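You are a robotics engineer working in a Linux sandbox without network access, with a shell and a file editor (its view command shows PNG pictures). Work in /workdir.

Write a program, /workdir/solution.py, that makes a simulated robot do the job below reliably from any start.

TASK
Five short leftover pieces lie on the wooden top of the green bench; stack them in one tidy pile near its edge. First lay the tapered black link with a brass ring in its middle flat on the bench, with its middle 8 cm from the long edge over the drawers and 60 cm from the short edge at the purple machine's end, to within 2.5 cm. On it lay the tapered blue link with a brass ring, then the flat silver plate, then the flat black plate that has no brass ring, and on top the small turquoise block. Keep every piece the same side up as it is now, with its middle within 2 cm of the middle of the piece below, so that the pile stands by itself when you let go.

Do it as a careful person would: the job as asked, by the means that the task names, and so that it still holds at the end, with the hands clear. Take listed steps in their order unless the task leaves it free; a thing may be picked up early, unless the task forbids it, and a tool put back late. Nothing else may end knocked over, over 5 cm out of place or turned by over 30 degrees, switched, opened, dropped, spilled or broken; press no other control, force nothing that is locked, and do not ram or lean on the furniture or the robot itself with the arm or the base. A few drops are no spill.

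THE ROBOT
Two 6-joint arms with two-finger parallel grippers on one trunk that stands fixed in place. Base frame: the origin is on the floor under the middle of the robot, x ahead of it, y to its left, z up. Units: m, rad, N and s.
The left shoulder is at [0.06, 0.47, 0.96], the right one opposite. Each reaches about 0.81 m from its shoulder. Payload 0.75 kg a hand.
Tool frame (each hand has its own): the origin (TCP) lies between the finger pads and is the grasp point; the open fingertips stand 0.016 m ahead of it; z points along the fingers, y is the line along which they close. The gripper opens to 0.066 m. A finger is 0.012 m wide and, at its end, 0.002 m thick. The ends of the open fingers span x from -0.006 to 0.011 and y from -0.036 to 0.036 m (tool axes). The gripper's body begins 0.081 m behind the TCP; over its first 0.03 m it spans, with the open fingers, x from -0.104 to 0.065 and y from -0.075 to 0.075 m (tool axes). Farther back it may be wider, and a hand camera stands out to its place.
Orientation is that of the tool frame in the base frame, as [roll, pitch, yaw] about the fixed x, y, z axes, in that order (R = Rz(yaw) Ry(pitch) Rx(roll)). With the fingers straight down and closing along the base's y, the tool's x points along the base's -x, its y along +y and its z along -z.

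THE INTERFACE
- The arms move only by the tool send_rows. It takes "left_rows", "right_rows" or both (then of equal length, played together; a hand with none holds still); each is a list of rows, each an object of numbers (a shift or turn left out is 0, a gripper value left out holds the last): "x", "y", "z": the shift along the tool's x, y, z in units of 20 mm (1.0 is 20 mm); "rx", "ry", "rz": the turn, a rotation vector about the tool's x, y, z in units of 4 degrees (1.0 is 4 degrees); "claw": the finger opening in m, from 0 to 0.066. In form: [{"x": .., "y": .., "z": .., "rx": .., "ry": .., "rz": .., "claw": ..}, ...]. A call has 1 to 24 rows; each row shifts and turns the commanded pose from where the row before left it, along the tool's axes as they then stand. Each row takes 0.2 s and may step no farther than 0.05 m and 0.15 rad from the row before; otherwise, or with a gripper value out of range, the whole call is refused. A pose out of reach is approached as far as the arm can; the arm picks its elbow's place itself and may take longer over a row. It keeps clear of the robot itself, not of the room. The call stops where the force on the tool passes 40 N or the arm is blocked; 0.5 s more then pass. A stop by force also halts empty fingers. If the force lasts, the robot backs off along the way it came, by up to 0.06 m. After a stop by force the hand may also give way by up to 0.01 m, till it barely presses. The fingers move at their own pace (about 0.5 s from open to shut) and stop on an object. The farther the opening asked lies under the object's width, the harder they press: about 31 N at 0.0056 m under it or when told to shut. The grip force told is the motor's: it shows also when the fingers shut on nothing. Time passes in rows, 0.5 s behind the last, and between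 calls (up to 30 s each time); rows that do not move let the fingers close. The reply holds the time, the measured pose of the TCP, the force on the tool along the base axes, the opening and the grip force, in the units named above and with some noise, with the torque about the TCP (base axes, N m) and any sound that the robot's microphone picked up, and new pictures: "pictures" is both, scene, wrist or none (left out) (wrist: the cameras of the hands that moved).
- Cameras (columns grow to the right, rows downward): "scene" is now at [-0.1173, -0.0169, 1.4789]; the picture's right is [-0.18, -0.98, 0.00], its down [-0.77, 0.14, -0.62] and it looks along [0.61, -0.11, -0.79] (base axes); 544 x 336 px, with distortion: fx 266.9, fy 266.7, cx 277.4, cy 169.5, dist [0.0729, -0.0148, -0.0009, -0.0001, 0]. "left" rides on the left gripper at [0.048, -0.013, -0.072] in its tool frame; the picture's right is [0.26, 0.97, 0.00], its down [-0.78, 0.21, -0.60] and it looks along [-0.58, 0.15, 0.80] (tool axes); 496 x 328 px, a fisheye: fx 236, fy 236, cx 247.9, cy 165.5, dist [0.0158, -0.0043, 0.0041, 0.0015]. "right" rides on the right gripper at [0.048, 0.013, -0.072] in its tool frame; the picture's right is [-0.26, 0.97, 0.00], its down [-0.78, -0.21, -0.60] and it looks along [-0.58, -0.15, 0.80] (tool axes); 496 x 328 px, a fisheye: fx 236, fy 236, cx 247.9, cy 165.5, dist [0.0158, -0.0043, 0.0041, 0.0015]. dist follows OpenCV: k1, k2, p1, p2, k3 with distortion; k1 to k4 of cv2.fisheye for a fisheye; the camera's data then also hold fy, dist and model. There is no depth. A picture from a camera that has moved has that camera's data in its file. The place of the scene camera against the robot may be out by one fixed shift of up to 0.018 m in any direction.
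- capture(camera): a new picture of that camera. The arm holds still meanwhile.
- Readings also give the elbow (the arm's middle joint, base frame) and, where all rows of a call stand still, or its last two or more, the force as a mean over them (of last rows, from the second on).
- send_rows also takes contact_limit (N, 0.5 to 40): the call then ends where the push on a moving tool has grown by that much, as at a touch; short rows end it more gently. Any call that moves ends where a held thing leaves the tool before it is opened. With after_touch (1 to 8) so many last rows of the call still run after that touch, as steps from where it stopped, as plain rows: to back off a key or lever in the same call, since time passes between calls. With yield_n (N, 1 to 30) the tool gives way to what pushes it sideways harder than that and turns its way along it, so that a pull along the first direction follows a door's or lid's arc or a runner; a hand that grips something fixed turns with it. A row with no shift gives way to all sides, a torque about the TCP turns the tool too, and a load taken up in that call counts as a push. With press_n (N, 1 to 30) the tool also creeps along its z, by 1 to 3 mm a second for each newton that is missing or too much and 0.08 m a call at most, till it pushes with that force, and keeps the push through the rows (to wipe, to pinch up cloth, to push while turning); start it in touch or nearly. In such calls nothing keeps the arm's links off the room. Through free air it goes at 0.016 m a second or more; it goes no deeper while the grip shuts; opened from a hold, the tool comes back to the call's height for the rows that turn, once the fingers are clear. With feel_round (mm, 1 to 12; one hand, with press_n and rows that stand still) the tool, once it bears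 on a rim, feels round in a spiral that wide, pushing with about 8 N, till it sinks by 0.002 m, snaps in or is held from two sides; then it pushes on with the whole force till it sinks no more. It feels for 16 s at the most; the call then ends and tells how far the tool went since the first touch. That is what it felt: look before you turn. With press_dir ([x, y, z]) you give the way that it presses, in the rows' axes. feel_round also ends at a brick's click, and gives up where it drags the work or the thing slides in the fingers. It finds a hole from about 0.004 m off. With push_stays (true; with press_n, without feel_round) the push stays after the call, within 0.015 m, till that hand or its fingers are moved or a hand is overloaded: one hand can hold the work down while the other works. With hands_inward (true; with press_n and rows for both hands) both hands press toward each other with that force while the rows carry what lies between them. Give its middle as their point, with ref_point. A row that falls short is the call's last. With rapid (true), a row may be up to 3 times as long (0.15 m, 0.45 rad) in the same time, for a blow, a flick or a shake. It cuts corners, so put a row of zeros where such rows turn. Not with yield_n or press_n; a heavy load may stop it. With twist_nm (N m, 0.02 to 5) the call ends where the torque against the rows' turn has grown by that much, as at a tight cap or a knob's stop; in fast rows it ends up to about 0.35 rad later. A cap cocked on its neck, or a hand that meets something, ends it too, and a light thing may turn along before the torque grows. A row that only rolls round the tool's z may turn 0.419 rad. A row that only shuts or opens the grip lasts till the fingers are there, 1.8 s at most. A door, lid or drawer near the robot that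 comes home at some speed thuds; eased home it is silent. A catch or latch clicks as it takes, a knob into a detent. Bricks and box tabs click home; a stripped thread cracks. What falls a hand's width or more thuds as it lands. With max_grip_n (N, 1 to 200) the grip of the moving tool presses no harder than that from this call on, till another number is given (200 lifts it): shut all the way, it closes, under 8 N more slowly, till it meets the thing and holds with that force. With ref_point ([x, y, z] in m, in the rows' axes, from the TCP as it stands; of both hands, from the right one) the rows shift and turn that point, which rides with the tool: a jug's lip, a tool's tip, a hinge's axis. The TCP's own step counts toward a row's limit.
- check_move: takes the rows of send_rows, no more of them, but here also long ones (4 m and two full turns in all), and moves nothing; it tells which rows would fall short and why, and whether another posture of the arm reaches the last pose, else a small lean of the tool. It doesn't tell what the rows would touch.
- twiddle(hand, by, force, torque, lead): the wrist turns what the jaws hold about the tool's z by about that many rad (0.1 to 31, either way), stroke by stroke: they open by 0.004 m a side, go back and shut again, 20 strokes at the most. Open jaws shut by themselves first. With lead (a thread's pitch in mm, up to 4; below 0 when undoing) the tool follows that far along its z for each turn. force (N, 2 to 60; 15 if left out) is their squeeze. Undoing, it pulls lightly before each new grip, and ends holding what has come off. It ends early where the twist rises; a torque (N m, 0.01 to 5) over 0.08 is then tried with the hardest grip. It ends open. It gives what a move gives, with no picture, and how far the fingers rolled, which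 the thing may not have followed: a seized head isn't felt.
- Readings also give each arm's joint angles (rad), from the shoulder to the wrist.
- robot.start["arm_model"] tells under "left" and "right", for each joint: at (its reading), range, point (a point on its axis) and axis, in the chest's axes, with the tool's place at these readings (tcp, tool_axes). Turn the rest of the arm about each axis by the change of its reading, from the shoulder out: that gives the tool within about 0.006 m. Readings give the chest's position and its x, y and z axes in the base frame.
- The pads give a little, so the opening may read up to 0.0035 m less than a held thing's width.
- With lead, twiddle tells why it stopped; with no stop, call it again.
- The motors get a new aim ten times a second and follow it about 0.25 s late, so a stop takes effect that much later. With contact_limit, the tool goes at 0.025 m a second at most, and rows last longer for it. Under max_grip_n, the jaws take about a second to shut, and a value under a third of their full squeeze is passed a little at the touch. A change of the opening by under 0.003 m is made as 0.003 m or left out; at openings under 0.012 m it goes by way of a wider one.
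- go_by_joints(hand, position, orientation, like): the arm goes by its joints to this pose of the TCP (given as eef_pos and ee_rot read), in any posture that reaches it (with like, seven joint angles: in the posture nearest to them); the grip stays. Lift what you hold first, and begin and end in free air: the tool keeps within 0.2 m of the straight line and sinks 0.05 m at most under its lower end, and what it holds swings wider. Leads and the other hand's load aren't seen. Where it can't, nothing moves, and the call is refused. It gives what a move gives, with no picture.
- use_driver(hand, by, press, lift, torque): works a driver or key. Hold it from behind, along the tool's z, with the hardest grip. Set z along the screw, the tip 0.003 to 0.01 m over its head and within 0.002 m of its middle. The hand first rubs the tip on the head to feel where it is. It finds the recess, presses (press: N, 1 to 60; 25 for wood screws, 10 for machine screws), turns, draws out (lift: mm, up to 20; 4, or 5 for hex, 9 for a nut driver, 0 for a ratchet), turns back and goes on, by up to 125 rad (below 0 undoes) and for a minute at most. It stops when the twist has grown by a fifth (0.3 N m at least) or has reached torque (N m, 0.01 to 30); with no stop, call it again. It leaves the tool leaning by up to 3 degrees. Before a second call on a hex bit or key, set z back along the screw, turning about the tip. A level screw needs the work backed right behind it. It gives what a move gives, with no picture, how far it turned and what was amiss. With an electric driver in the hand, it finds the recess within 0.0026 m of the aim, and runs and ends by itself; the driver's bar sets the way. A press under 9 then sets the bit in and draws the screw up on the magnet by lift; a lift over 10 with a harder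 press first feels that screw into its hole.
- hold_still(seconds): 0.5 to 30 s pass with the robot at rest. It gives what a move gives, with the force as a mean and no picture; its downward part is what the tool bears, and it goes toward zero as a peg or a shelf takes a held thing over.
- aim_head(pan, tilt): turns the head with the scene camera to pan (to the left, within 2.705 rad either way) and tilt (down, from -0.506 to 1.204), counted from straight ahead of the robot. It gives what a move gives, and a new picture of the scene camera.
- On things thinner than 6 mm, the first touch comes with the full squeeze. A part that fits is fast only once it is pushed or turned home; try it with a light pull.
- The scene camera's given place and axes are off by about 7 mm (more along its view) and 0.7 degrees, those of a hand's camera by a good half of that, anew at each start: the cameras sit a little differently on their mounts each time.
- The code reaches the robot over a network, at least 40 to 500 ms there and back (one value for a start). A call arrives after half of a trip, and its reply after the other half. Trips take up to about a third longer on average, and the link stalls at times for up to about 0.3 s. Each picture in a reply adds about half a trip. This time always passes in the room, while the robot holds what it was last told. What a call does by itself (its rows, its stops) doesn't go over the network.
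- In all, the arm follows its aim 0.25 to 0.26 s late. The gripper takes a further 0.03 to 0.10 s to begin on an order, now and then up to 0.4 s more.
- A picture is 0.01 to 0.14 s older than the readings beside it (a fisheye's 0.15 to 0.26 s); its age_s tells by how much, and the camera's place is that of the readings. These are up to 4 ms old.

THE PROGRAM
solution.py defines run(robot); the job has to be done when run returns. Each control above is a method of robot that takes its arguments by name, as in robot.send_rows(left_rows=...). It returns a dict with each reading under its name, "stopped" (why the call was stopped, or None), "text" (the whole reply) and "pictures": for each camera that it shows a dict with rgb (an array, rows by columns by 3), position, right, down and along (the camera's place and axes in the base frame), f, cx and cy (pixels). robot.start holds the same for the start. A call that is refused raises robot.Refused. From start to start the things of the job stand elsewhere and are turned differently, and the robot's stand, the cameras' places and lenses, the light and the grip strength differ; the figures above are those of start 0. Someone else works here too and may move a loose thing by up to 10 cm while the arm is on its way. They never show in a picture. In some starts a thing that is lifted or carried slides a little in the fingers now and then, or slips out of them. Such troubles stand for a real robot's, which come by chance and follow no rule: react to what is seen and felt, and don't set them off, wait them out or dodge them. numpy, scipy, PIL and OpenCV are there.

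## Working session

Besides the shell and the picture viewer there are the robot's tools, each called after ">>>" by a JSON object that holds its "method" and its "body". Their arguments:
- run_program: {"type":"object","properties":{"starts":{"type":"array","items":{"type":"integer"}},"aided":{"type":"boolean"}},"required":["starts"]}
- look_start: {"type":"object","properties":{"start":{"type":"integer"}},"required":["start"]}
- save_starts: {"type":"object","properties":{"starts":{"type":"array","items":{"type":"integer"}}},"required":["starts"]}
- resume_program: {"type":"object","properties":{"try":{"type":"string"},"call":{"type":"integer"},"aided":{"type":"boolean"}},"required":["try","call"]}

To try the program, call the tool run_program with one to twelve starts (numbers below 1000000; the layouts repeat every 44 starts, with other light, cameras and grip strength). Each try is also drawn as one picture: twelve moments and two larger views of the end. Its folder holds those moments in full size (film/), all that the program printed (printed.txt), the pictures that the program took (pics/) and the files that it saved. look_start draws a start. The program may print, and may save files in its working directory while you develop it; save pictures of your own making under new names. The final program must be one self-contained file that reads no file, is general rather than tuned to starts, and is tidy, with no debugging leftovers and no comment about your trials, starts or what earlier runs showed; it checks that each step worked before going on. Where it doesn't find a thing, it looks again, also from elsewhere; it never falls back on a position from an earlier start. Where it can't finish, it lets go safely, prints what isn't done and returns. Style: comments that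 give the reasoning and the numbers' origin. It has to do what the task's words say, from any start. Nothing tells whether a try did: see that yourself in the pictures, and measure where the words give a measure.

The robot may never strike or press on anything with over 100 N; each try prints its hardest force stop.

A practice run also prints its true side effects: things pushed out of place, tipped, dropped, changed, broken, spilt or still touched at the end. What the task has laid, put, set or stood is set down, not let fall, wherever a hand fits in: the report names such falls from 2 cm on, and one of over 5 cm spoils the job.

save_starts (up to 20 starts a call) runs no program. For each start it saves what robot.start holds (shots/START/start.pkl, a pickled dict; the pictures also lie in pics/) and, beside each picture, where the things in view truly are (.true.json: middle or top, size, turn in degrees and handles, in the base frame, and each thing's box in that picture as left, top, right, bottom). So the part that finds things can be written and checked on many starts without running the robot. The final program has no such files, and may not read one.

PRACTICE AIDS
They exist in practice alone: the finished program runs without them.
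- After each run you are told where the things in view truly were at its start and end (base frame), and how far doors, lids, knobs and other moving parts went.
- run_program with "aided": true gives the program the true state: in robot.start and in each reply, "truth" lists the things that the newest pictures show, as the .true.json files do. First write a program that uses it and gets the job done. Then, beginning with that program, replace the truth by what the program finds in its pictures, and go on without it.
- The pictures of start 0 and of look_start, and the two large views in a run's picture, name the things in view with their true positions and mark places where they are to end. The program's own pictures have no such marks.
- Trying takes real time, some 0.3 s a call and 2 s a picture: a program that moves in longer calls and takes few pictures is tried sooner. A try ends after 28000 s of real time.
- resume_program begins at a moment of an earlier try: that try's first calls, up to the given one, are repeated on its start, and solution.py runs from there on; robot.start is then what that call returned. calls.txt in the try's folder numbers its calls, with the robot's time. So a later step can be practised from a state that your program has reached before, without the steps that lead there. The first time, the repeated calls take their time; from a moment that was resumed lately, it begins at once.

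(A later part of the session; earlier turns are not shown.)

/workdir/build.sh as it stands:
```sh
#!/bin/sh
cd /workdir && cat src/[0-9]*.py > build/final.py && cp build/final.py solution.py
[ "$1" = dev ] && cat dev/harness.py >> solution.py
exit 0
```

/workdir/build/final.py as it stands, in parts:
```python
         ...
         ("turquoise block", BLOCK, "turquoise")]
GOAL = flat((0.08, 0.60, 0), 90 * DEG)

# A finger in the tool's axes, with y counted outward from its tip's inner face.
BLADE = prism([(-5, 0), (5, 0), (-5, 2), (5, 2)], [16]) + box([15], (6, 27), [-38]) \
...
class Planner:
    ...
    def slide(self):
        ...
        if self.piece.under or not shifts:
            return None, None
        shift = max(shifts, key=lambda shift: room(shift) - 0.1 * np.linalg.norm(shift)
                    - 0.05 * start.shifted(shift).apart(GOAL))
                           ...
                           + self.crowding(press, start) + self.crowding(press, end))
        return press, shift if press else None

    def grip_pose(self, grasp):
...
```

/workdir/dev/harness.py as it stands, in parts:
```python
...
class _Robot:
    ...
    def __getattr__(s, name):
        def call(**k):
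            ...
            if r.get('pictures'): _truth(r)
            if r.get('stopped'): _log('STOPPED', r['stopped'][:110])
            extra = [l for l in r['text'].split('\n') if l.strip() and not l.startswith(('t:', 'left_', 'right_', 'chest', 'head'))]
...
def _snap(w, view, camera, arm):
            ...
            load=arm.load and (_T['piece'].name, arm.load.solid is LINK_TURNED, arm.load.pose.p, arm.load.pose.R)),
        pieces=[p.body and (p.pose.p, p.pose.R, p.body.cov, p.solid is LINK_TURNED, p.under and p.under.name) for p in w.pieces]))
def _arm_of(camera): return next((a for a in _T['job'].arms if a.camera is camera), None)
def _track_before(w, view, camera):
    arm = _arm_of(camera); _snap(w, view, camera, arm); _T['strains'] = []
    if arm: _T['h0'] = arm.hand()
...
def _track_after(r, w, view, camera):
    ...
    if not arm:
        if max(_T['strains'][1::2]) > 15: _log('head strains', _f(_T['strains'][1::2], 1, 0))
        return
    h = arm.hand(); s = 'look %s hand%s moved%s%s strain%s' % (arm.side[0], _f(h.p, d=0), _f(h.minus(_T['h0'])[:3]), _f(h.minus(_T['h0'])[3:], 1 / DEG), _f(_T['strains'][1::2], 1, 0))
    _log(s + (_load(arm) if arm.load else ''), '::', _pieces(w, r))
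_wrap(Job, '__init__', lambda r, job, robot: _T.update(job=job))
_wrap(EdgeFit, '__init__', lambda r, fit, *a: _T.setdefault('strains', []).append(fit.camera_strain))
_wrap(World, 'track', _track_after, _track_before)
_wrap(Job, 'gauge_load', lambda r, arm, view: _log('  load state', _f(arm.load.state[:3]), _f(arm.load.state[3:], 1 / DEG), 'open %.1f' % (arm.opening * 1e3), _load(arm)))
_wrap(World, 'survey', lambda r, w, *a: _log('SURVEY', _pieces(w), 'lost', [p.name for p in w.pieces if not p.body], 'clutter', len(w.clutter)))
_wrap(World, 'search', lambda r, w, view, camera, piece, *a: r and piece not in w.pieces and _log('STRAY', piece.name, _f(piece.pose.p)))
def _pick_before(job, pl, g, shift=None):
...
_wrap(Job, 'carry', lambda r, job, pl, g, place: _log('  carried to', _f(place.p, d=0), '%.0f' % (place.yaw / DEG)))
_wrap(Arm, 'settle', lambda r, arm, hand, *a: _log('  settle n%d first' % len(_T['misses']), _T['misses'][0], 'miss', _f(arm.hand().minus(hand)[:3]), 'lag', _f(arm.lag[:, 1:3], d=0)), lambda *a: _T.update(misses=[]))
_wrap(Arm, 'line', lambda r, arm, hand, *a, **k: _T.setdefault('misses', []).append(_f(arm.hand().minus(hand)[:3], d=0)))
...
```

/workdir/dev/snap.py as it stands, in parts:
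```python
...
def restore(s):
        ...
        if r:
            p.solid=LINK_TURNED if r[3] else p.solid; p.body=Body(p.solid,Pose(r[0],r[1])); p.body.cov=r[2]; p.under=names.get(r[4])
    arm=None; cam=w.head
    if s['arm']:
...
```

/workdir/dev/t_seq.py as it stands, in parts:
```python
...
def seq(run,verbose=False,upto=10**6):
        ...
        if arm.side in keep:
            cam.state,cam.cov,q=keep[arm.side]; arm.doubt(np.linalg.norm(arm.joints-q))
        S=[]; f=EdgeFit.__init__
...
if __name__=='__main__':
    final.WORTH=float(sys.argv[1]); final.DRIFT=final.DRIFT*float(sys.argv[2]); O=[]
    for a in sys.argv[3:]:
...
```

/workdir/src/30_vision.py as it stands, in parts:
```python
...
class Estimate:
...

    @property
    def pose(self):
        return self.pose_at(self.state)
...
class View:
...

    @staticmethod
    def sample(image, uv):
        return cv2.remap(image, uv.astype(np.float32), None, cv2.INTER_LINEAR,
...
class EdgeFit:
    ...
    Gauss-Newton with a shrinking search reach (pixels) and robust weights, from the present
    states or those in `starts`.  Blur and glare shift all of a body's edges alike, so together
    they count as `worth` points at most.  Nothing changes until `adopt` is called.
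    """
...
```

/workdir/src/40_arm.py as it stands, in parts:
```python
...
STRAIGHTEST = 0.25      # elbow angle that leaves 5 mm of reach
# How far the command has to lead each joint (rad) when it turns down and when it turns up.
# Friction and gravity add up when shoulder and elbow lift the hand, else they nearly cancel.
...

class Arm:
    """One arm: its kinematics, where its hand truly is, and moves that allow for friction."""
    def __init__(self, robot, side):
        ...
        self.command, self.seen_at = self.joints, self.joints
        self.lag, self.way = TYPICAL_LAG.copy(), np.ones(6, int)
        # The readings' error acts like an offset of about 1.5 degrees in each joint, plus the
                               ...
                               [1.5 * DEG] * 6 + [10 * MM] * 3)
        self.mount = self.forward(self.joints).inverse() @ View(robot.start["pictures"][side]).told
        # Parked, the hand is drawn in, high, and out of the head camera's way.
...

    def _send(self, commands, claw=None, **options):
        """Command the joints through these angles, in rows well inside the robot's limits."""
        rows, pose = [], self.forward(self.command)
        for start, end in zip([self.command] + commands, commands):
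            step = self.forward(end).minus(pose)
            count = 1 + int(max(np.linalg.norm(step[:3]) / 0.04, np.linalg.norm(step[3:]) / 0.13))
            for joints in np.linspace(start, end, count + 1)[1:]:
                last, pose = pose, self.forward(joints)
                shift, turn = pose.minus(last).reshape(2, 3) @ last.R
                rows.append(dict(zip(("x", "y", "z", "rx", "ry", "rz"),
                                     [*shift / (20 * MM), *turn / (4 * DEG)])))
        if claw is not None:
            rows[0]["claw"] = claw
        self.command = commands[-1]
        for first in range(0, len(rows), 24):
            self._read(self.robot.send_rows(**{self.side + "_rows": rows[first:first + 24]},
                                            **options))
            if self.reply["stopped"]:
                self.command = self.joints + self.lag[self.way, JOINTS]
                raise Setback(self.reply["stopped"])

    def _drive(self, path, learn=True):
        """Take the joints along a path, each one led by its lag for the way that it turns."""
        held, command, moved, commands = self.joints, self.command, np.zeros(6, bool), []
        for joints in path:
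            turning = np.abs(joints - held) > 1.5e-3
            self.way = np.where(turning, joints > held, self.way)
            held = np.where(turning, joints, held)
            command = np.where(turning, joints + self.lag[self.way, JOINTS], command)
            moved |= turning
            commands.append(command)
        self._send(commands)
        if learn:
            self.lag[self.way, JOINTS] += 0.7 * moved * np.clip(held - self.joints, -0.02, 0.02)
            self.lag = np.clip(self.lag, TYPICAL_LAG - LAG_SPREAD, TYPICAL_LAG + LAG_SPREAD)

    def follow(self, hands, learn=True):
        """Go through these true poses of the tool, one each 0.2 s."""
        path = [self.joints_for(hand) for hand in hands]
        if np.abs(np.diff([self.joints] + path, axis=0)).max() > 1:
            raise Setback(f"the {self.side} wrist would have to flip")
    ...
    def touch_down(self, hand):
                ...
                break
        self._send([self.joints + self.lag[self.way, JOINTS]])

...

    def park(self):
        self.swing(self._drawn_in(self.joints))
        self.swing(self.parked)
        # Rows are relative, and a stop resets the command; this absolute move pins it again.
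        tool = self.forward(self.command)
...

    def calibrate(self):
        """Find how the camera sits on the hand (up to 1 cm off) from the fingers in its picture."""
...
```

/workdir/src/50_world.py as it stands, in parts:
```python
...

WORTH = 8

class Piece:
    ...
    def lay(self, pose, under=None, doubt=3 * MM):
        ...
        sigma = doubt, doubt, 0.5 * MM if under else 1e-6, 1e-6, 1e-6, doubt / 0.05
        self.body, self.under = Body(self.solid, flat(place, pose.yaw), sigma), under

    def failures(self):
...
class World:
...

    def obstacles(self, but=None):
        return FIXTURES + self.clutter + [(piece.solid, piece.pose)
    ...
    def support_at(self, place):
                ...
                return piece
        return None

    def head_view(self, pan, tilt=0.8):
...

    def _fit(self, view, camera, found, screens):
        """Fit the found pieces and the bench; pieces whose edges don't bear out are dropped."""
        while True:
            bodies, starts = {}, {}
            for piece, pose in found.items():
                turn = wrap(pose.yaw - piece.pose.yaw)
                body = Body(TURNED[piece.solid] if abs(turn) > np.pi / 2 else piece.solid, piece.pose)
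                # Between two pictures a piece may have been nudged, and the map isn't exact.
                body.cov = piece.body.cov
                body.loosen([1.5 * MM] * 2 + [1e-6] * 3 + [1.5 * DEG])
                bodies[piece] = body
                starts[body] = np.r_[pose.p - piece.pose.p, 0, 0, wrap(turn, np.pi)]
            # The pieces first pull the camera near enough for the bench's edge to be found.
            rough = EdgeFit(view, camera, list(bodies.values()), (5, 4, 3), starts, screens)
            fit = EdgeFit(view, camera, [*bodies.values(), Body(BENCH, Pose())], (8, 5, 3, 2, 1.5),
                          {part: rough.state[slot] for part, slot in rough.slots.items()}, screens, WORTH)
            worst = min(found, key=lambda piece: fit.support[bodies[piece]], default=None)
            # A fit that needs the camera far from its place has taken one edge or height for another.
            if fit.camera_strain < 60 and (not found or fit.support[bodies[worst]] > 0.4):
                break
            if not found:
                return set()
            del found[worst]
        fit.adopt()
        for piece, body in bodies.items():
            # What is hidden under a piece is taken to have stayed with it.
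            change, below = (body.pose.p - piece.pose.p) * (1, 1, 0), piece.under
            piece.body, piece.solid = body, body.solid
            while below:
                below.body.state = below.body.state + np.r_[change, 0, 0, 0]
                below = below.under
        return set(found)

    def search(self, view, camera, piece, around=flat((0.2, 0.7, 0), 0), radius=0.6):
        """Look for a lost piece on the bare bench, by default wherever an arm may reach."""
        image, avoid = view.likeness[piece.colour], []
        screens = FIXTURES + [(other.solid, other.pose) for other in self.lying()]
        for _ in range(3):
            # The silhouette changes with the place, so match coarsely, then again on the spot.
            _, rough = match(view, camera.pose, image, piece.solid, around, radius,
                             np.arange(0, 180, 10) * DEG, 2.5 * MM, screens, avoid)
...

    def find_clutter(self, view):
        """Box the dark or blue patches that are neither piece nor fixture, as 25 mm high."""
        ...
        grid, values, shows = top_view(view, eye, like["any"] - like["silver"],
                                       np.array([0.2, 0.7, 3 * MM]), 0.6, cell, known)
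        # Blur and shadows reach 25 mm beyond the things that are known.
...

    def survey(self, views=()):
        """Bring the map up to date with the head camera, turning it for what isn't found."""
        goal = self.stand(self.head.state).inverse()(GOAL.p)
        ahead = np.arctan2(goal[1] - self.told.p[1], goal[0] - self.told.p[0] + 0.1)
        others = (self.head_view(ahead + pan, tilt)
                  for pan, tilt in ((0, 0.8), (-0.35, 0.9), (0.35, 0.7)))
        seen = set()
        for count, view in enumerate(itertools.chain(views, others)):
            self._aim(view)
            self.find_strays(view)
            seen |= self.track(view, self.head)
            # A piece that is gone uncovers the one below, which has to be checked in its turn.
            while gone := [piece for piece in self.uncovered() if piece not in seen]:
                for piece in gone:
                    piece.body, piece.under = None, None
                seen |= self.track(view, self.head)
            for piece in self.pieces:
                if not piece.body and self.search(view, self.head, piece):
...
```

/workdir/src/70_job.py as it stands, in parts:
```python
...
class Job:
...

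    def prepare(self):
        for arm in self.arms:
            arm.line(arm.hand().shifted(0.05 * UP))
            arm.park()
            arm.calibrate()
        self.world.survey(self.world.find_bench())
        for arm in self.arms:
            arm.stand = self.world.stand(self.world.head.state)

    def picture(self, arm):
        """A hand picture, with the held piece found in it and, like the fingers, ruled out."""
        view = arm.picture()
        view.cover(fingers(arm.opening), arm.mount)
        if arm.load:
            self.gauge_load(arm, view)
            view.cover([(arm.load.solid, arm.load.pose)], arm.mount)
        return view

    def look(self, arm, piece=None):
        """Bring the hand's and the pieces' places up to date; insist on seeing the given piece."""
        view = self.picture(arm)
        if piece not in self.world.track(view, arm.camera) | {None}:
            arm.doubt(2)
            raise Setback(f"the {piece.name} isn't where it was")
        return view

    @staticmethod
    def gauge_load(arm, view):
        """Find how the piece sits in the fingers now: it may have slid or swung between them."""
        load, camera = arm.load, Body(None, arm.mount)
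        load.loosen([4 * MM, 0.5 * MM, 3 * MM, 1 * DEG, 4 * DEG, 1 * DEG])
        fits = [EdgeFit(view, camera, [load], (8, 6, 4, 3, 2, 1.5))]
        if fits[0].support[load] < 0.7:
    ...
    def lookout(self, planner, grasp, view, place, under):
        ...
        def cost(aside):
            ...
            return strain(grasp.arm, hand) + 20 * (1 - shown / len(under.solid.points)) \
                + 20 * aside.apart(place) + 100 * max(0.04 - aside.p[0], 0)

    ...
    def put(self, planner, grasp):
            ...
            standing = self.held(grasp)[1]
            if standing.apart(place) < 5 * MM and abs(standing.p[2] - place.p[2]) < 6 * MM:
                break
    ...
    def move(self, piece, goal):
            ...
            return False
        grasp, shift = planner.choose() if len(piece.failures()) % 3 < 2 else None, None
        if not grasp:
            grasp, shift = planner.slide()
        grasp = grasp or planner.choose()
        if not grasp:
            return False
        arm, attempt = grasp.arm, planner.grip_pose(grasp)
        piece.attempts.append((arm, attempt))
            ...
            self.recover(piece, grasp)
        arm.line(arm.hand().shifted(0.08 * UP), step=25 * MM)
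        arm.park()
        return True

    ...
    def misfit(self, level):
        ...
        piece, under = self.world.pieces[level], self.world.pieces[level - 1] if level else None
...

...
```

```bash
cd /workdir; export PYTHONPATH=$PYTHONPATH:dev; python - <<'E'
from ed import *
f='40_arm.py'
cut(f,"# How far the command has to lead each joint (rad)","class Arm:",'''# How far a joint's lag may stray from the typical one; one that falls further short is blocked.
LAG_SPREAD = np.array([[6, 15, 12, 8, 10, 10], [6, 10, 10, 8, 10, 10]]) * 1e-3
# The readings' error acts like an offset of about 1.5 degrees in each joint, plus the centimetre
# by which the head camera misplaces the robot.  It drifts by so much for each rad gone.
ARM_ERROR = np.repeat([1.5 * DEG, 1.5 * DEG, 10 * MM], 3)
ARM_DRIFT = np.repeat([0.15 * DEG, 0.45 * DEG, 1 * MM], 3)


def typical_lag(joints):
    """How far the command has to lead each joint (rad) when it turns down and when it turns up.

    Friction and gravity add up when shoulder and elbow lift the hand, else they nearly cancel.
    """
    lifting = -26 - 32 * np.sin(joints[1])
    return np.array([[-3, lifting, -15, -3, -4, -3], [4, -3, 2, 3, 5, 4]]) * 1e-3


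def leeway(joints):
    """How far the joints stay from the ends of their ranges."""
    return np.minimum(joints - JOINT_MIN, JOINT_MAX - joints).min()


''')
cut(f,"        self.lag, self.way = TYPICAL_LAG.copy()","        self.mount = self.forward",'''        self.way = np.ones(6, int)              # 1 where a joint last turned up
        self.extra_lag = np.zeros((2, 6))       # learnt on the way, on top of the typical lag
        self.camera = Estimate(lambda state: self._hand_at(state) @ self.mount, ARM_ERROR)
''')
cut(f,"    def _send(self, commands","    def follow(self",'''    def _send(self, commands, claw=None, **options):
        """Command the joints through these angles, in rows well inside the robot's limits.

        False after a false stop: with the elbow under 1 rad, friction alone can read as 40 N.
        """
        rows, pose = [], self.forward(self.command)
        for start, end in zip([self.command] + commands, commands):
            step = self.forward(end).minus(pose)
            count = 1 + int(max(np.linalg.norm(step[:3]) / 0.04, np.linalg.norm(step[3:]) / 0.13))
            for joints in np.linspace(start, end, count + 1)[1:]:
                last, pose = pose, self.forward(joints)
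                shift, turn = pose.minus(last).reshape(2, 3) @ last.R
                rows.append(dict(zip(("x", "y", "z", "rx", "ry", "rz"),
                                     [*shift / (20 * MM), *turn / (4 * DEG)])))
        if claw is not None:
            rows[0]["claw"] = claw
        for first in range(0, len(rows), 24):
            self._read(self.robot.send_rows(**{self.side + "_rows": rows[first:first + 24]},
                                            **options))
            if stopped := self.reply["stopped"]:
                self.command = self.joints      # as the robot has reset it
                if "force" in stopped and self.joints[2] < 1:
                    return False
                raise Setback(stopped)
        self.command = commands[-1]
        return True

    def _rest(self, rows, **options):
        for _ in range(3):
            if self._send([self.command] * rows, **options):
                return
        raise Setback(f"the {self.side} hand is pressed against something")

    def _led(self, joints):
        """The command that brings each joint there, turning the way that it last did."""
        return joints + (typical_lag(joints) + self.extra_lag)[self.way, JOINTS]

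    def _drive(self, path, learn=True, stalls=0):
        """Take the joints along a path; after a false stop go on, unless they keep stalling."""
        start = held = self.joints
        command, moved, commands = self.command, np.zeros(6, bool), []
        for joints in path:
            turning = np.abs(joints - held) > 1.5e-3
            self.way = np.where(turning, joints > held, self.way)
            held = np.where(turning, joints, held)
            command = np.where(turning, self._led(joints), command)
            moved |= turning
            commands.append(command)
        if not self._send(commands):
            stalls += np.abs(self.joints - start).max() < 0.02
            if stalls > 2:
                raise Setback(f"the {self.side} hand is held up")
            rest = path[np.linalg.norm(path - self.joints, axis=1).argmin() + 1:]
            if len(rest):
                self._drive(rest, False, stalls)
        elif learn:
            short = moved * np.clip(held - self.joints, -0.02, 0.02)
            self.extra_lag[self.way, JOINTS] += 0.7 * short
            self.extra_lag = np.clip(self.extra_lag, -LAG_SPREAD, LAG_SPREAD)

''')
sub(f,"""        path = [self.joints_for(hand) for hand in hands]
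        if np.abs(np.diff([self.joints] + path, axis=0)).max() > 1:""","""        path = np.array([self.joints_for(hand) for hand in hands])
        if np.abs(np.diff([self.joints, *path], axis=0)).max() > 1:""")
sub(f,"self._send([self.joints + self.lag[self.way, JOINTS]])","self._send([self._led(self.joints)])")
cut(f,"        # Rows are relative, and a stop","    def calibrate",'''        # Rows are relative, so their errors add up; this absolute move pins the command again.
        tool = self.forward(self.command)
        with suppress(self.robot.Refused):
            self._read(self.robot.go_by_joints(
                hand=self.side, position=list(tool.p), like=self.reply[self.side + "_joint angles"],
                orientation=list(Rotation.from_matrix(tool.R).as_euler("xyz"))))
        self.extra_lag = np.zeros((2, 6))

    def grip(self, opening):
        self._rest(3, claw=opening)

    def picture(self):
        """A picture after two still rows, since it is up to 0.26 s older than the readings."""
        self._rest(2, pictures="wrist")
        self.camera.loosen((np.linalg.norm(self.joints - self.seen_at) + 0.15) * ARM_DRIFT)
        self.seen_at = self.joints
        return View(self.reply["pictures"][self.side])

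''')
sub('dev/harness.py',"'lag', _f(arm.lag[:, 1:3], d=0)","'lag', _f(arm.extra_lag[:, 1:3], d=0)")
sub('dev/t_seq.py',"arm.doubt(np.linalg.norm(arm.joints-q))","arm.camera.loosen((np.linalg.norm(arm.joints-q)+.15)*final.ARM_DRIFT)")
sub('dev/t_seq.py',"final.WORTH=float(sys.argv[1]); final.DRIFT=final.DRIFT*float(sys.argv[2])","final.EDGE_WORTH=float(sys.argv[1]); final.ARM_DRIFT=final.ARM_DRIFT*float(sys.argv[2])")
E
grep -n "doubt(" src/*.py; grep -h "stopped" runs/010_start1/calls.txt | head -3 | cut -c1-600
```

```text
src/70_job.py:30:            arm.doubt(2)
```

```bash
cd /workdir; export PYTHONPATH=$PYTHONPATH:dev; python - <<'E'
from ed import *
sub('40_arm.py','if "force" in stopped and','if "force on the tool" in stopped and')
sub('40_arm.py','''    def park(self):
        self.swing(self._drawn_in(self.joints))''','''    def park(self, rise=0.08):
        self.line(self.hand().shifted(rise * UP), step=25 * MM)
        self.swing(self._drawn_in(self.joints))''')
f='50_world.py'
cut(f,"WORTH = 8","    @property\n    def pose",'''# Blur and glare shift all of a body's edges alike, so together they are worth only a few points.
EDGE_WORTH = 8


class Piece:
    def __init__(self, name, solid, colour):
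        self.name, self.solid, self.colour = name, solid, colour
        self.body = None        # where it lies; None till it is found and while it is held
        self.under = None       # the piece that it lies on
        self.sure = False       # whether it has been seen there
        self.attempts = []      # the failed ones, as (arm, tool pose)

''')
sub(f,"        self.body, self.under = Body(self.solid, flat(place, pose.yaw), sigma), under\n",
      "        self.body = Body(self.solid, flat(place, pose.yaw), sigma)\n        self.under, self.sure = under, False\n")
sub(f,'''    def obstacles(self, but=None):''','''    def missing(self):
        return [piece for piece in self.pieces if not piece.sure and not self.upon(piece)]

    def obstacles(self, but=None):''')
cut(f,"    def _fit(self","    def find_clutter",'''    def _fit(self, view, camera, found, screens):
        """Fit the found pieces and the bench; pieces whose edges don't bear out are dropped."""
        while True:
            bodies, starts = {}, {}
            for piece, pose in found.items():
                turn = wrap(pose.yaw - piece.pose.yaw)
                solid = TURNED[piece.solid] if abs(turn) > np.pi / 2 else piece.solid
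                bodies[piece] = body = Body(solid, piece.pose)
                # Between two pictures a piece may have been nudged, and the map isn't exact.
                body.cov = piece.body.cov
                body.loosen([1.5 * MM] * 2 + [1e-6] * 3 + [1.5 * DEG])
                starts[body] = np.r_[pose.p - piece.pose.p, 0, 0, wrap(turn, np.pi)]
            # The pieces first pull the camera near enough for the bench's edge to be found.
            rough = EdgeFit(view, camera, list(bodies.values()), (5, 4, 3), starts, screens)
            starts = {part: rough.state[slot] for part, slot in rough.slots.items()}
            fit = EdgeFit(view, camera, [*bodies.values(), Body(BENCH, Pose())], (8, 5, 3, 2, 1.5),
                          starts, screens, EDGE_WORTH)
            worst = min(found, key=lambda piece: fit.support[bodies[piece]], default=None)
            # A fit that needs the camera 6 sigma from its place has taken one edge for another.
            if fit.camera_strain < 36 and (not found or fit.support[bodies[worst]] > 0.4):
                break
            if not found:
                return set()
            del found[worst]
        fit.adopt()
        for piece, body in bodies.items():
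            # Once its offset on the pile has been seen, what is hidden under it moves with it.
            change, below = (body.pose.p - piece.pose.p) * (1, 1, 0), piece.under
            while below and piece.sure:
                below.body.state = below.body.state + np.r_[change, 0, 0, 0]
                below = below.under
            piece.body, piece.solid, piece.sure = body, body.solid, True
        return set(found)

    def search(self, view, camera, piece, around, radius):
        """Look for a piece on the bare bench; gives a copy of it that lies there, or None."""
        # In the pile, its own place stays ruled out: from above it would pass for one behind.
        but = None if piece.under or self.upon(piece) else piece
        screens = self.obstacles(but)
        avoid = [other.pose.p for other in self.lying() if other is not but]
        image, copy = view.likeness[piece.colour], Piece(piece.name, piece.solid, piece.colour)
        for _ in range(3):
            # The silhouette changes with the place, so match coarsely, then again on the spot.
            _, rough = match(view, camera.pose, image, copy.solid, around, radius,
                             np.arange(0, 180, 10) * DEG, 2.5 * MM, screens, avoid)
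            copy.lay(rough)
            score, pose = match(view, camera.pose, image, copy.solid, rough, 10 * MM,
                                copy.yaws(np.arange(-9, 10, 3) * DEG), 1.5 * MM, screens, avoid)
            copy.lay(pose, doubt=10 * MM)
            if score < 0.4:
                return None
            if shows_brass(view, camera.pose, copy.top) == (copy.solid in TURNED) \\
                    and self._fit(view, camera, {copy: pose}, screens):
                return copy
            avoid.append(pose.p)
        return None

    def review(self, view, camera, seen, around, radius):
        """Track the pieces in a picture, search it for the others, and add to those seen."""
        seen |= self.track(view, camera)
        for piece in [piece for piece in self.pieces if piece not in seen]:
            above, below = self.upon(piece), piece.under
            # A covered piece can only have been knocked out of the pile, and not far.
            area = (flat(piece.pose.p * (1, 1, 0), 0), 0.15) if above else (around, radius)
            if found := self.search(view, camera, piece, *area):
                piece.body, piece.solid, piece.under, piece.sure = found.body, found.solid, None, True
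                seen.add(piece)
                while above:
                    above.lay(above.pose, below, doubt=8 * MM)
                    seen.discard(above)
                    above, below = self.upon(above), above

''')
cut(f,"    def survey(self",None,'''    def survey(self, views=()):
        """Bring the map up to date with the head camera, turning it for what it doesn't see."""
        goal = self.stand(self.head.state).inverse()(GOAL.p)
        ahead = np.arctan2(goal[1] - self.told.p[1], goal[0] - self.told.p[0] + 0.1)
        turned = (self.head_view(ahead + pan, tilt)
                  for pan, tilt in ((0, 0.8), (-0.35, 0.9), (0.35, 0.7)))
        seen, first = set(), None
        for view in itertools.chain(views, turned):
            first = first or view
            self._aim(view)
            self.review(view, self.head, seen, WORK_AREA, WORK_RADIUS)
            if all(piece in seen or self.upon(piece) for piece in self.pieces):
                # Only now is it safe to take all else for clutter.
                self._aim(first)
                self.find_clutter(first)
                return
''')
sub(f,"np.array([0.2, 0.7, 3 * MM]), 0.6, cell, known)","WORK_AREA.p + 3 * MM * UP, WORK_RADIUS, cell, known)")
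sub('20_things.py','GOAL = flat((0.08, 0.60, 0), 90 * DEG)\n','GOAL = flat((0.08, 0.60, 0), 90 * DEG)\nWORK_AREA, WORK_RADIUS = flat((0.2, 0.7, 0), 0), 0.6        # all of the bench that an arm reaches\n')
sub('30_vision.py','''    states or those in `starts`.  Blur and glare shift all of a body's edges alike, so together
    they count as `worth` points at most.  Nothing changes until `adopt` is called.''','''    states or those in `starts`.  A body's edges count as `worth` points at most.  Nothing changes
    until `adopt` is called.''')
f='70_job.py'
cut(f,"    def prepare","    def picture",'''    def prepare(self):
        for arm in self.arms:
            arm.park(rise=0.05)
            arm.calibrate()
        views = self.world.find_bench()
        for arm in self.arms:
            arm.stand = self.world.stand(self.world.head.state)
        self.survey(views)

    def survey(self, views=()):
        """Find all pieces with the head; look for missing ones from over the bench, by hand."""
        self.world.survey(views)
        for along in (0.6, 0.85, 0.35):
            if not self.world.missing():
                return
            # From 18 cm up the hand's camera takes in 25 cm each way, and sees behind the pile.
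            hand = Pose((0.1, along, 0.18), FINGERS_DOWN)
            arm = min(self.arms, key=lambda arm: (arm.stand @ Pose(arm.shoulder)).apart(hand))
            arm.grip(WIDE_OPEN)
            arm.reach_out(hand)
            self.world.review(self.picture(arm), arm.camera, set(), flat((0.17, along, 0), 0), 0.25)
            arm.park(rise=0)

''')
cut(f,"    def look(self","    @staticmethod\n    def gauge",'''    def look(self, arm, piece=None):
        """Bring the hand's and the pieces' places up to date; insist on seeing the given piece."""
        view, before = self.picture(arm), arm.camera.state
        if piece in self.world.track(view, arm.camera) | {None}:
            return view
        # Either may be amiss: the piece's place or the hand's.  The pile is the less likely to be.
        arm.camera.state = before
        arm.camera.loosen(ARM_ERROR)
        if arm.load and piece in self.world.track(view, arm.camera):
            return view
        piece.sure = False
        raise Setback(f"the {piece.name} isn't where it was")

''')
sub(f,"abs(standing.p[2] - place.p[2]) < 6 * MM","abs(standing.p[2] - place.p[2]) < 8 * MM")
sub(f,"+ 100 * max(0.04 - aside.p[0], 0)","+ 200 * max(0.06 - aside.p[0], 0)")
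sub(f,'''        grasp, shift = planner.choose() if len(piece.failures()) % 3 < 2 else None, None
        if not grasp:
            grasp, shift = planner.slide()
        grasp = grasp or planner.choose()
        if not grasp:
            return False
''','''        grasp, shift = planner.choose(), None
        if not grasp or len(piece.failures()) % 3 == 2:
            grasp, shift = planner.slide() or (grasp, None)
        if not grasp:
            return False
''')
sub(f,'''        arm.line(arm.hand().shifted(0.08 * UP), step=25 * MM)
        arm.park()
''','''        arm.park()
''')
cut(f,"    def step(self)","        goal = world.pieces",'''    def step(self):
        """Make the next move; False once the pile stands."""
        world = self.world
        # Half the task's tolerance leaves room for the cameras' errors.  A covered piece has
        # passed that test, and is known only by way of the top one, up to 1 cm off.
        level = next((i for i, piece in enumerate(world.pieces)
                      if self.misfit(i) > (22 if world.upon(piece) else 12) * MM), None)
        if level is None:
            return False
        piece = world.pieces[level]
        if piece in world.missing():
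            raise Setback(f"the {piece.name} can't be found")
''')
sub(f,"        if not piece.body or piece.under is not under:","        if piece in self.world.missing() or piece.under is not under:")
sub(f,"            job.world.survey()","            job.survey()")
f='60_plan.py'
sub(f,"            return None, None\n","            return None\n")
sub(f,"        return press, shift if press else None\n","        return (press, shift) if press else None\n")
h='dev/harness.py'
sub(h,"_wrap(World, 'survey', lambda r, w, *a: _log('SURVEY', _pieces(w), 'lost', [p.name for p in w.pieces if not p.body], 'clutter', len(w.clutter)))",
 "_wrap(World, 'survey', lambda r, w, *a: _log('SURVEY', _pieces(w), ('MISSING %s' % [p.name for p in w.missing()]) * bool(w.missing()), 'clutter', len(w.clutter)))")
sub(h,"r and piece not in w.pieces and _log('STRAY', piece.name, _f(piece.pose.p)))","r and piece.body and _log('STRAY' if w.upon(piece) or piece.under else 'FOUND', piece.name, _f(piece.pose.p), _f(r.pose.p)))")
sub(h,"_log('STOPPED', r['stopped'][:110])","_log('STOPPED', r['stopped'][:400])")
sub(h,"pieces=[p.body and (p.pose.p, p.pose.R, p.body.cov, p.solid is LINK_TURNED, p.under and p.under.name) for p in w.pieces]))","clutter=[s.corners for s, _ in w.clutter],\n        pieces=[p.body and (p.pose.p, p.pose.R, p.body.cov, p.solid is LINK_TURNED, p.under and p.under.name) for p in w.pieces]))")
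sub('dev/snap.py',"p.under=names.get(r[4])","p.under=names.get(r[4]); p.sure=True")
sub('dev/snap.py',"    arm=None; cam=w.head","    w.clutter=[(Solid(c*1e3,8),Pose()) for c in s.get('clutter',[])]\n    arm=None; cam=w.head")
sub('dev/brief.sh','STRAY\\|','STRAY\\|MISSING\\|')
E
./build.sh dev; python -m pyflakes build/final.py 2>&1 | head
cat > dev/t_search.py <<'E'
# scores of true finds, and of the best false find when the true piece is screened
from snap import *
import final
m0=final.match; SC=[]
def m(*a,**k):
    r=m0(*a,**k); SC.append(round(float(r[0]),2)); return r
final.match=m
for a in sys.argv[1:]:
    run,upto=a.split(':'); done=set(); T=[];F=[];ST=[]
    for s in snaps(run):
        if s['arm'] or s['call']>int(upto) or s['call'] in done or not all(s['pieces']): continue
        done.add(s['call']); w,v,cam,arm=restore(s); seen=w.track(v,cam)
        if len(seen)<len(w.uncovered()): print('unseen',run,s['call'],[p.name for p in w.uncovered() if p not in seen]); continue
        w.find_clutter(v)
        for p in w.pieces:
            if not(p.under or w.upon(p)):
                SC.clear(); r=w.search(v,cam,p,WORK_AREA,WORK_RADIUS); T.append(SC[-1] if r and r.pose.apart(p.pose)<.01 else -9)
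            ghost=Piece(p.name,p.solid,p.colour); SC.clear()
            r=w.search(v,cam,ghost,*((flat(p.pose.p*(1,1,0),0),.15) if w.upon(p) else (WORK_AREA,WORK_RADIUS)))
            (ST if w.upon(p) else F).append(max(SC[1::2]))
            if r: print('FALSE',run,s['call'],p.name,r.pose.p*1e3,SC)
    print(run,'true min',sorted(T)[:3],'false max',sorted(F)[-3:],'stray max',sorted(ST)[-3:],flush=True)
E
(python dev/t_search.py 010_start0:232 010_start1:318 010_start5:999 > /tmp/a.txt 2>&1 &) ; python dev/t_search.py 009_start6:999 009_start0:100 009_start1:100 009_start5:100 008_start3:999 2>&1 | tail; sleep 20; cat /tmp/a.txt
```

```text
python3.13: No module named pyflakes
Traceback (most recent call last):
  File "/workdir/dev/t_search.py", line 10, in <module>
    for s in snaps(run):
             ~~~~~^^^^^
  File "/workdir/dev/snap.py", line 9, in snaps
    S=pickle.load(open(f'/workdir/runs/{run}/log.pkl','rb'))[1]; P=picture(run,None); i=0; last=None
                  ~~~~^^^^^^^^^^^^^^^^^^^^^^^^^^^^^^^^^^^^^
FileNotFoundError: [Errno 2] No such file or directory: '/workdir/runs/009_start6/log.pkl'
```

```bash
cd /workdir; sleep 100; cat /tmp/a.txt; ls runs/*/log.pkl
```

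```text
unseen 010_start0 31 ['black link']
FALSE 010_start0 67 silver plate [ 74.8 378.6  -0. ] [0.47, 0.48]
FALSE 010_start0 67 black plate [ 138.7 1001.     0. ] [0.59, 0.6]
FALSE 010_start0 67 turquoise block [200.4 667.9   0. ] [0.49, 0.49]
FALSE 010_start0 110 silver plate [ 74.8 378.4  -0. ] [0.47, 0.48]
FALSE 010_start0 110 black plate [138.6 998.8   0. ] [0.59, 0.6]
FALSE 010_start0 110 turquoise block [200.5 706.5   0. ] [0.49, 0.49]
FALSE 010_start0 150 silver plate [397.  451.1  -0. ] [0.47, 0.45, 0.41, 0.45]
FALSE 010_start0 150 black plate [138.2 999.7   0. ] [0.59, 0.6]
FALSE 010_start0 150 turquoise block [200.5 705.3   0. ] [0.48, 0.49]
FALSE 010_start0 189 turquoise block [200.9 707.3   0. ] [0.48, 0.48]
unseen 010_start0 232 ['black plate']
010_start0 true min [0.84, 0.87, 0.87] false max [0.6, 0.6, 0.65] stray max [0.32, 0.34, 0.37]
FALSE 010_start1 55 silver plate [182.  324.1   0. ] [0.47, 0.49]
FALSE 010_start1 55 black plate [248.6 887.9   0. ] [0.6, 0.61]
FALSE 010_start1 55 turquoise block [302.3 692.7   0. ] [0.48, 0.47]
FALSE 010_start1 98 silver plate [181.6 324.5   0. ] [0.48, 0.5]
FALSE 010_start1 98 black plate [248.6 887.9   0. ] [0.6, 0.61]
FALSE 010_start1 98 turquoise block [302.  740.3   0. ] [0.46, 0.46]
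unseen 010_start1 112 ['silver plate']
FALSE 010_start1 155 silver plate [455.8 353.5  -0. ] [0.45, 0.42]
FALSE 010_start1 155 black plate [248.4 888.    0. ] [0.58, 0.6]
FALSE 010_start1 155 turquoise block [302.7 694.7   0. ] [0.46, 0.46]
FALSE 010_start1 194 turquoise block [303.  693.2   0. ] [0.46, 0.46]
FALSE 010_start1 235 turquoise block [286.7 688.1   0. ] [0.48, 0.49]
FALSE 010_start1 272 turquoise block [276.8 685.9   0. ] [0.46, 0.46]
unseen 010_start1 318 ['black plate']
010_start1 true min [0.85, 0.85, 0.89] false max [0.61, 0.61, 0.62] stray max [0.18, 0.34, 0.36]
runs/003_start0/log.pkl
runs/004_start0/log.pkl
runs/004_start1/log.pkl
runs/004_start10/log.pkl
runs/004_start11/log.pkl
runs/004_start13/log.pkl
runs/004_start17/log.pkl
runs/004_start5/log.pkl
runs/004_start7/log.pkl
runs/004_start9/log.pkl
runs/006_start10/log.pkl
runs/006_start13/log.pkl
runs/007_start0/log.pkl
runs/010_start0/log.pkl
runs/010_start1/log.pkl
runs/010_start5/log.pkl
```

```bash
cd /workdir; export PYTHONPATH=$PYTHONPATH:dev; python dev/t_vis.py 2>&1 | grep -o "^[a-z0-9]* stand\|\[[0-9., ]*\] clutter" | paste - - | cut -c1-150
```

```text
start0 stand	[0.15, 0.94, 0.94, 0.83, 0.83, 0.87, 0.89, 0.93, 0.95, 0.95, 0.95] clutter
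start1 stand	[0.2, 0.74, 0.81, 0.62, 0.64, 0.89, 0.93, 0.83, 0.86, 0.91, 0.92, 0.91, 0.9] clutter
start10 stand	[0.21, 0.85, 0.85, 0.86, 0.85, 0.88, 0.88, 0.91, 0.93, 0.9, 0.88] clutter
start11 stand	[0.16, 0.93, 0.92, 0.88, 0.88, 0.9, 0.92, 0.9, 0.92, 0.93, 0.94] clutter
start13 stand	[0.16, 0.9, 0.9, 0.9, 0.9, 0.9, 0.93, 0.9, 0.94, 0.93, 0.92] clutter
start17 stand	[0.2, 0.94, 0.93, 0.88, 0.88, 0.89, 0.92, 0.72, 0.75, 0.94, 0.93] clutter
start5 stand	[0.05, 0.86, 0.86, 0.88, 0.88, 0.74, 0.74, 0.86, 0.89, 0.92, 0.91] clutter
start7 stand	[0.21, 0.93, 0.92, 0.91, 0.91, 0.79, 0.82, 0.88, 0.91, 0.93, 0.91] clutter
start9 stand	[0.23, 0.91, 0.9, 0.83, 0.83, 0.79, 0.82, 0.88, 0.9, 0.91, 0.91] clutter
```

```bash
cd /workdir; export PYTHONPATH=$PYTHONPATH:dev; python - <<'E'
from ed import *
sub('50_world.py',"if score < 0.4:","if score < 0.5:")
h='dev/harness.py'
sub(h,"_wrap(EdgeFit, '__init__', lambda r, fit, *a: _T.setdefault('strains', []).append(fit.camera_strain))",
"""_wrap(EdgeFit, '__init__', lambda r, fit, *a: (_T.setdefault('strains', []).append(fit.camera_strain), _T.update(support=list(fit.support.values()))))
_match = match
def match(*a, **k):
    r = _match(*a, **k); _T.setdefault('scores', []).append(r[0]); return r""")
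sub(h,"_snap(w, view, camera, arm); _T['strains'] = []","_snap(w, view, camera, arm); _T['strains'] = []; _T['scores'] = []")
sub(h,"        if max(_T['strains'][1::2]) > 15: _log('head strains', _f(_T['strains'][1::2], 1, 0))","        _log('head strain' + 's' * int(max(_T['strains'][1::2]) > 15), _f(_T['strains'][1::2], 1, 0), 'sc', _f(_T['scores'], 100, 0), 'su', _f(_T['support'], 100, 0), [_short(p) for p in w.uncovered() if p not in r])")
sub(h,"    _log(s + (_load(arm) if arm.load else ''), '::', _pieces(w, r))","    _log(s, 'sc' + _f(_T['scores'], 100, 0), 'su' + _f(_T['support'], 100, 0), _load(arm) if arm.load else '', '::', _pieces(w, r))")
sub(h,"_wrap(Job, 'gauge_load', lambda r, arm, view: _log('  load state',","_wrap(Job, 'gauge_load', lambda r, arm, view: _log('  load su', _f(_T['support'], 100, 0), 'state',")
E
./build.sh dev; python -c "
import sys; sys.path.insert(0,'build'); import final
from t_plan import *
job,L=setup(1)
for n in (0,1,5,9,13):
  job,L=setup(n)
  for along in (0.6,0.85,0.35):
    hand = Pose((0.1, along, 0.18), FINGERS_DOWN)
    arm = min(job.arms, key=lambda arm: (arm.stand @ Pose(arm.shoulder)).apart(hand))
    print(n,L['front'],L['end'],along,arm.side,arm.joints_for(hand),arm.joints_for(hand.shifted(.07*UP))[2],gap(hand_parts(hand,WIDE_OPEN),FIXTURES))
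"
```

```text
0 0.35 -0.6000000000000001 0.6 right [0.88 0.89 0.25 0.   2.01 0.88] 0.2500000000000002 0.03
0 0.35 -0.6000000000000001 0.85 left [-0.51  0.52  0.86  0.    1.76 -0.51] 0.39984177757396416 0.03
0 0.35 -0.6000000000000001 0.35 right [0.51 0.52 0.86 0.   1.75 0.51] 0.40018302019797364 0.03
1 0.30000000000000004 -0.6000000000000001 0.6 right [0.94 0.89 0.25 0.   2.   0.94] 0.2500000000000002 0.03
1 0.30000000000000004 -0.6000000000000001 0.85 left [-0.57  0.36  1.1   0.    1.68 -0.57] 0.7661036500452292 0.03
1 0.30000000000000004 -0.6000000000000001 0.35 right [0.57 0.36 1.1  0.   1.68 0.57] 0.7668804352906228 0.03
5 0.35 -0.5 0.6 left [-0.76  0.89  0.25  0.    2.01 -0.76] 0.2500000000000002 0.03
5 0.35 -0.5 0.85 left [-0.3   0.37  1.09  0.    1.69 -0.3 ] 0.747059234139801 0.03
5 0.35 -0.5 0.35 right [0.69 0.84 0.34 0.   1.96 0.69] 0.2500000000000002 0.03
9 0.25 -0.65 0.6 right [0.97 0.89 0.25 0.   2.01 0.97] 0.2500000000000002 0.03
9 0.25 -0.65 0.85 left [-0.75  0.32  1.15  0.    1.67 -0.75] 0.8200955813536935 0.03
9 0.25 -0.65 0.35 right [0.53 0.12 1.4  0.   1.62 0.53] 1.1113233145612385 0.03
13 0.25 -0.65 0.6 right [0.97 0.89 0.25 0.   2.01 0.97] 0.2500000000000002 0.03
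13 0.25 -0.65 0.85 left [-0.75  0.33  1.15  0.    1.67 -0.75] 0.8189849261769887 0.03
13 0.25 -0.65 0.35 right [0.53 0.12 1.4  0.   1.62 0.53] 1.1113495992814437 0.03
```

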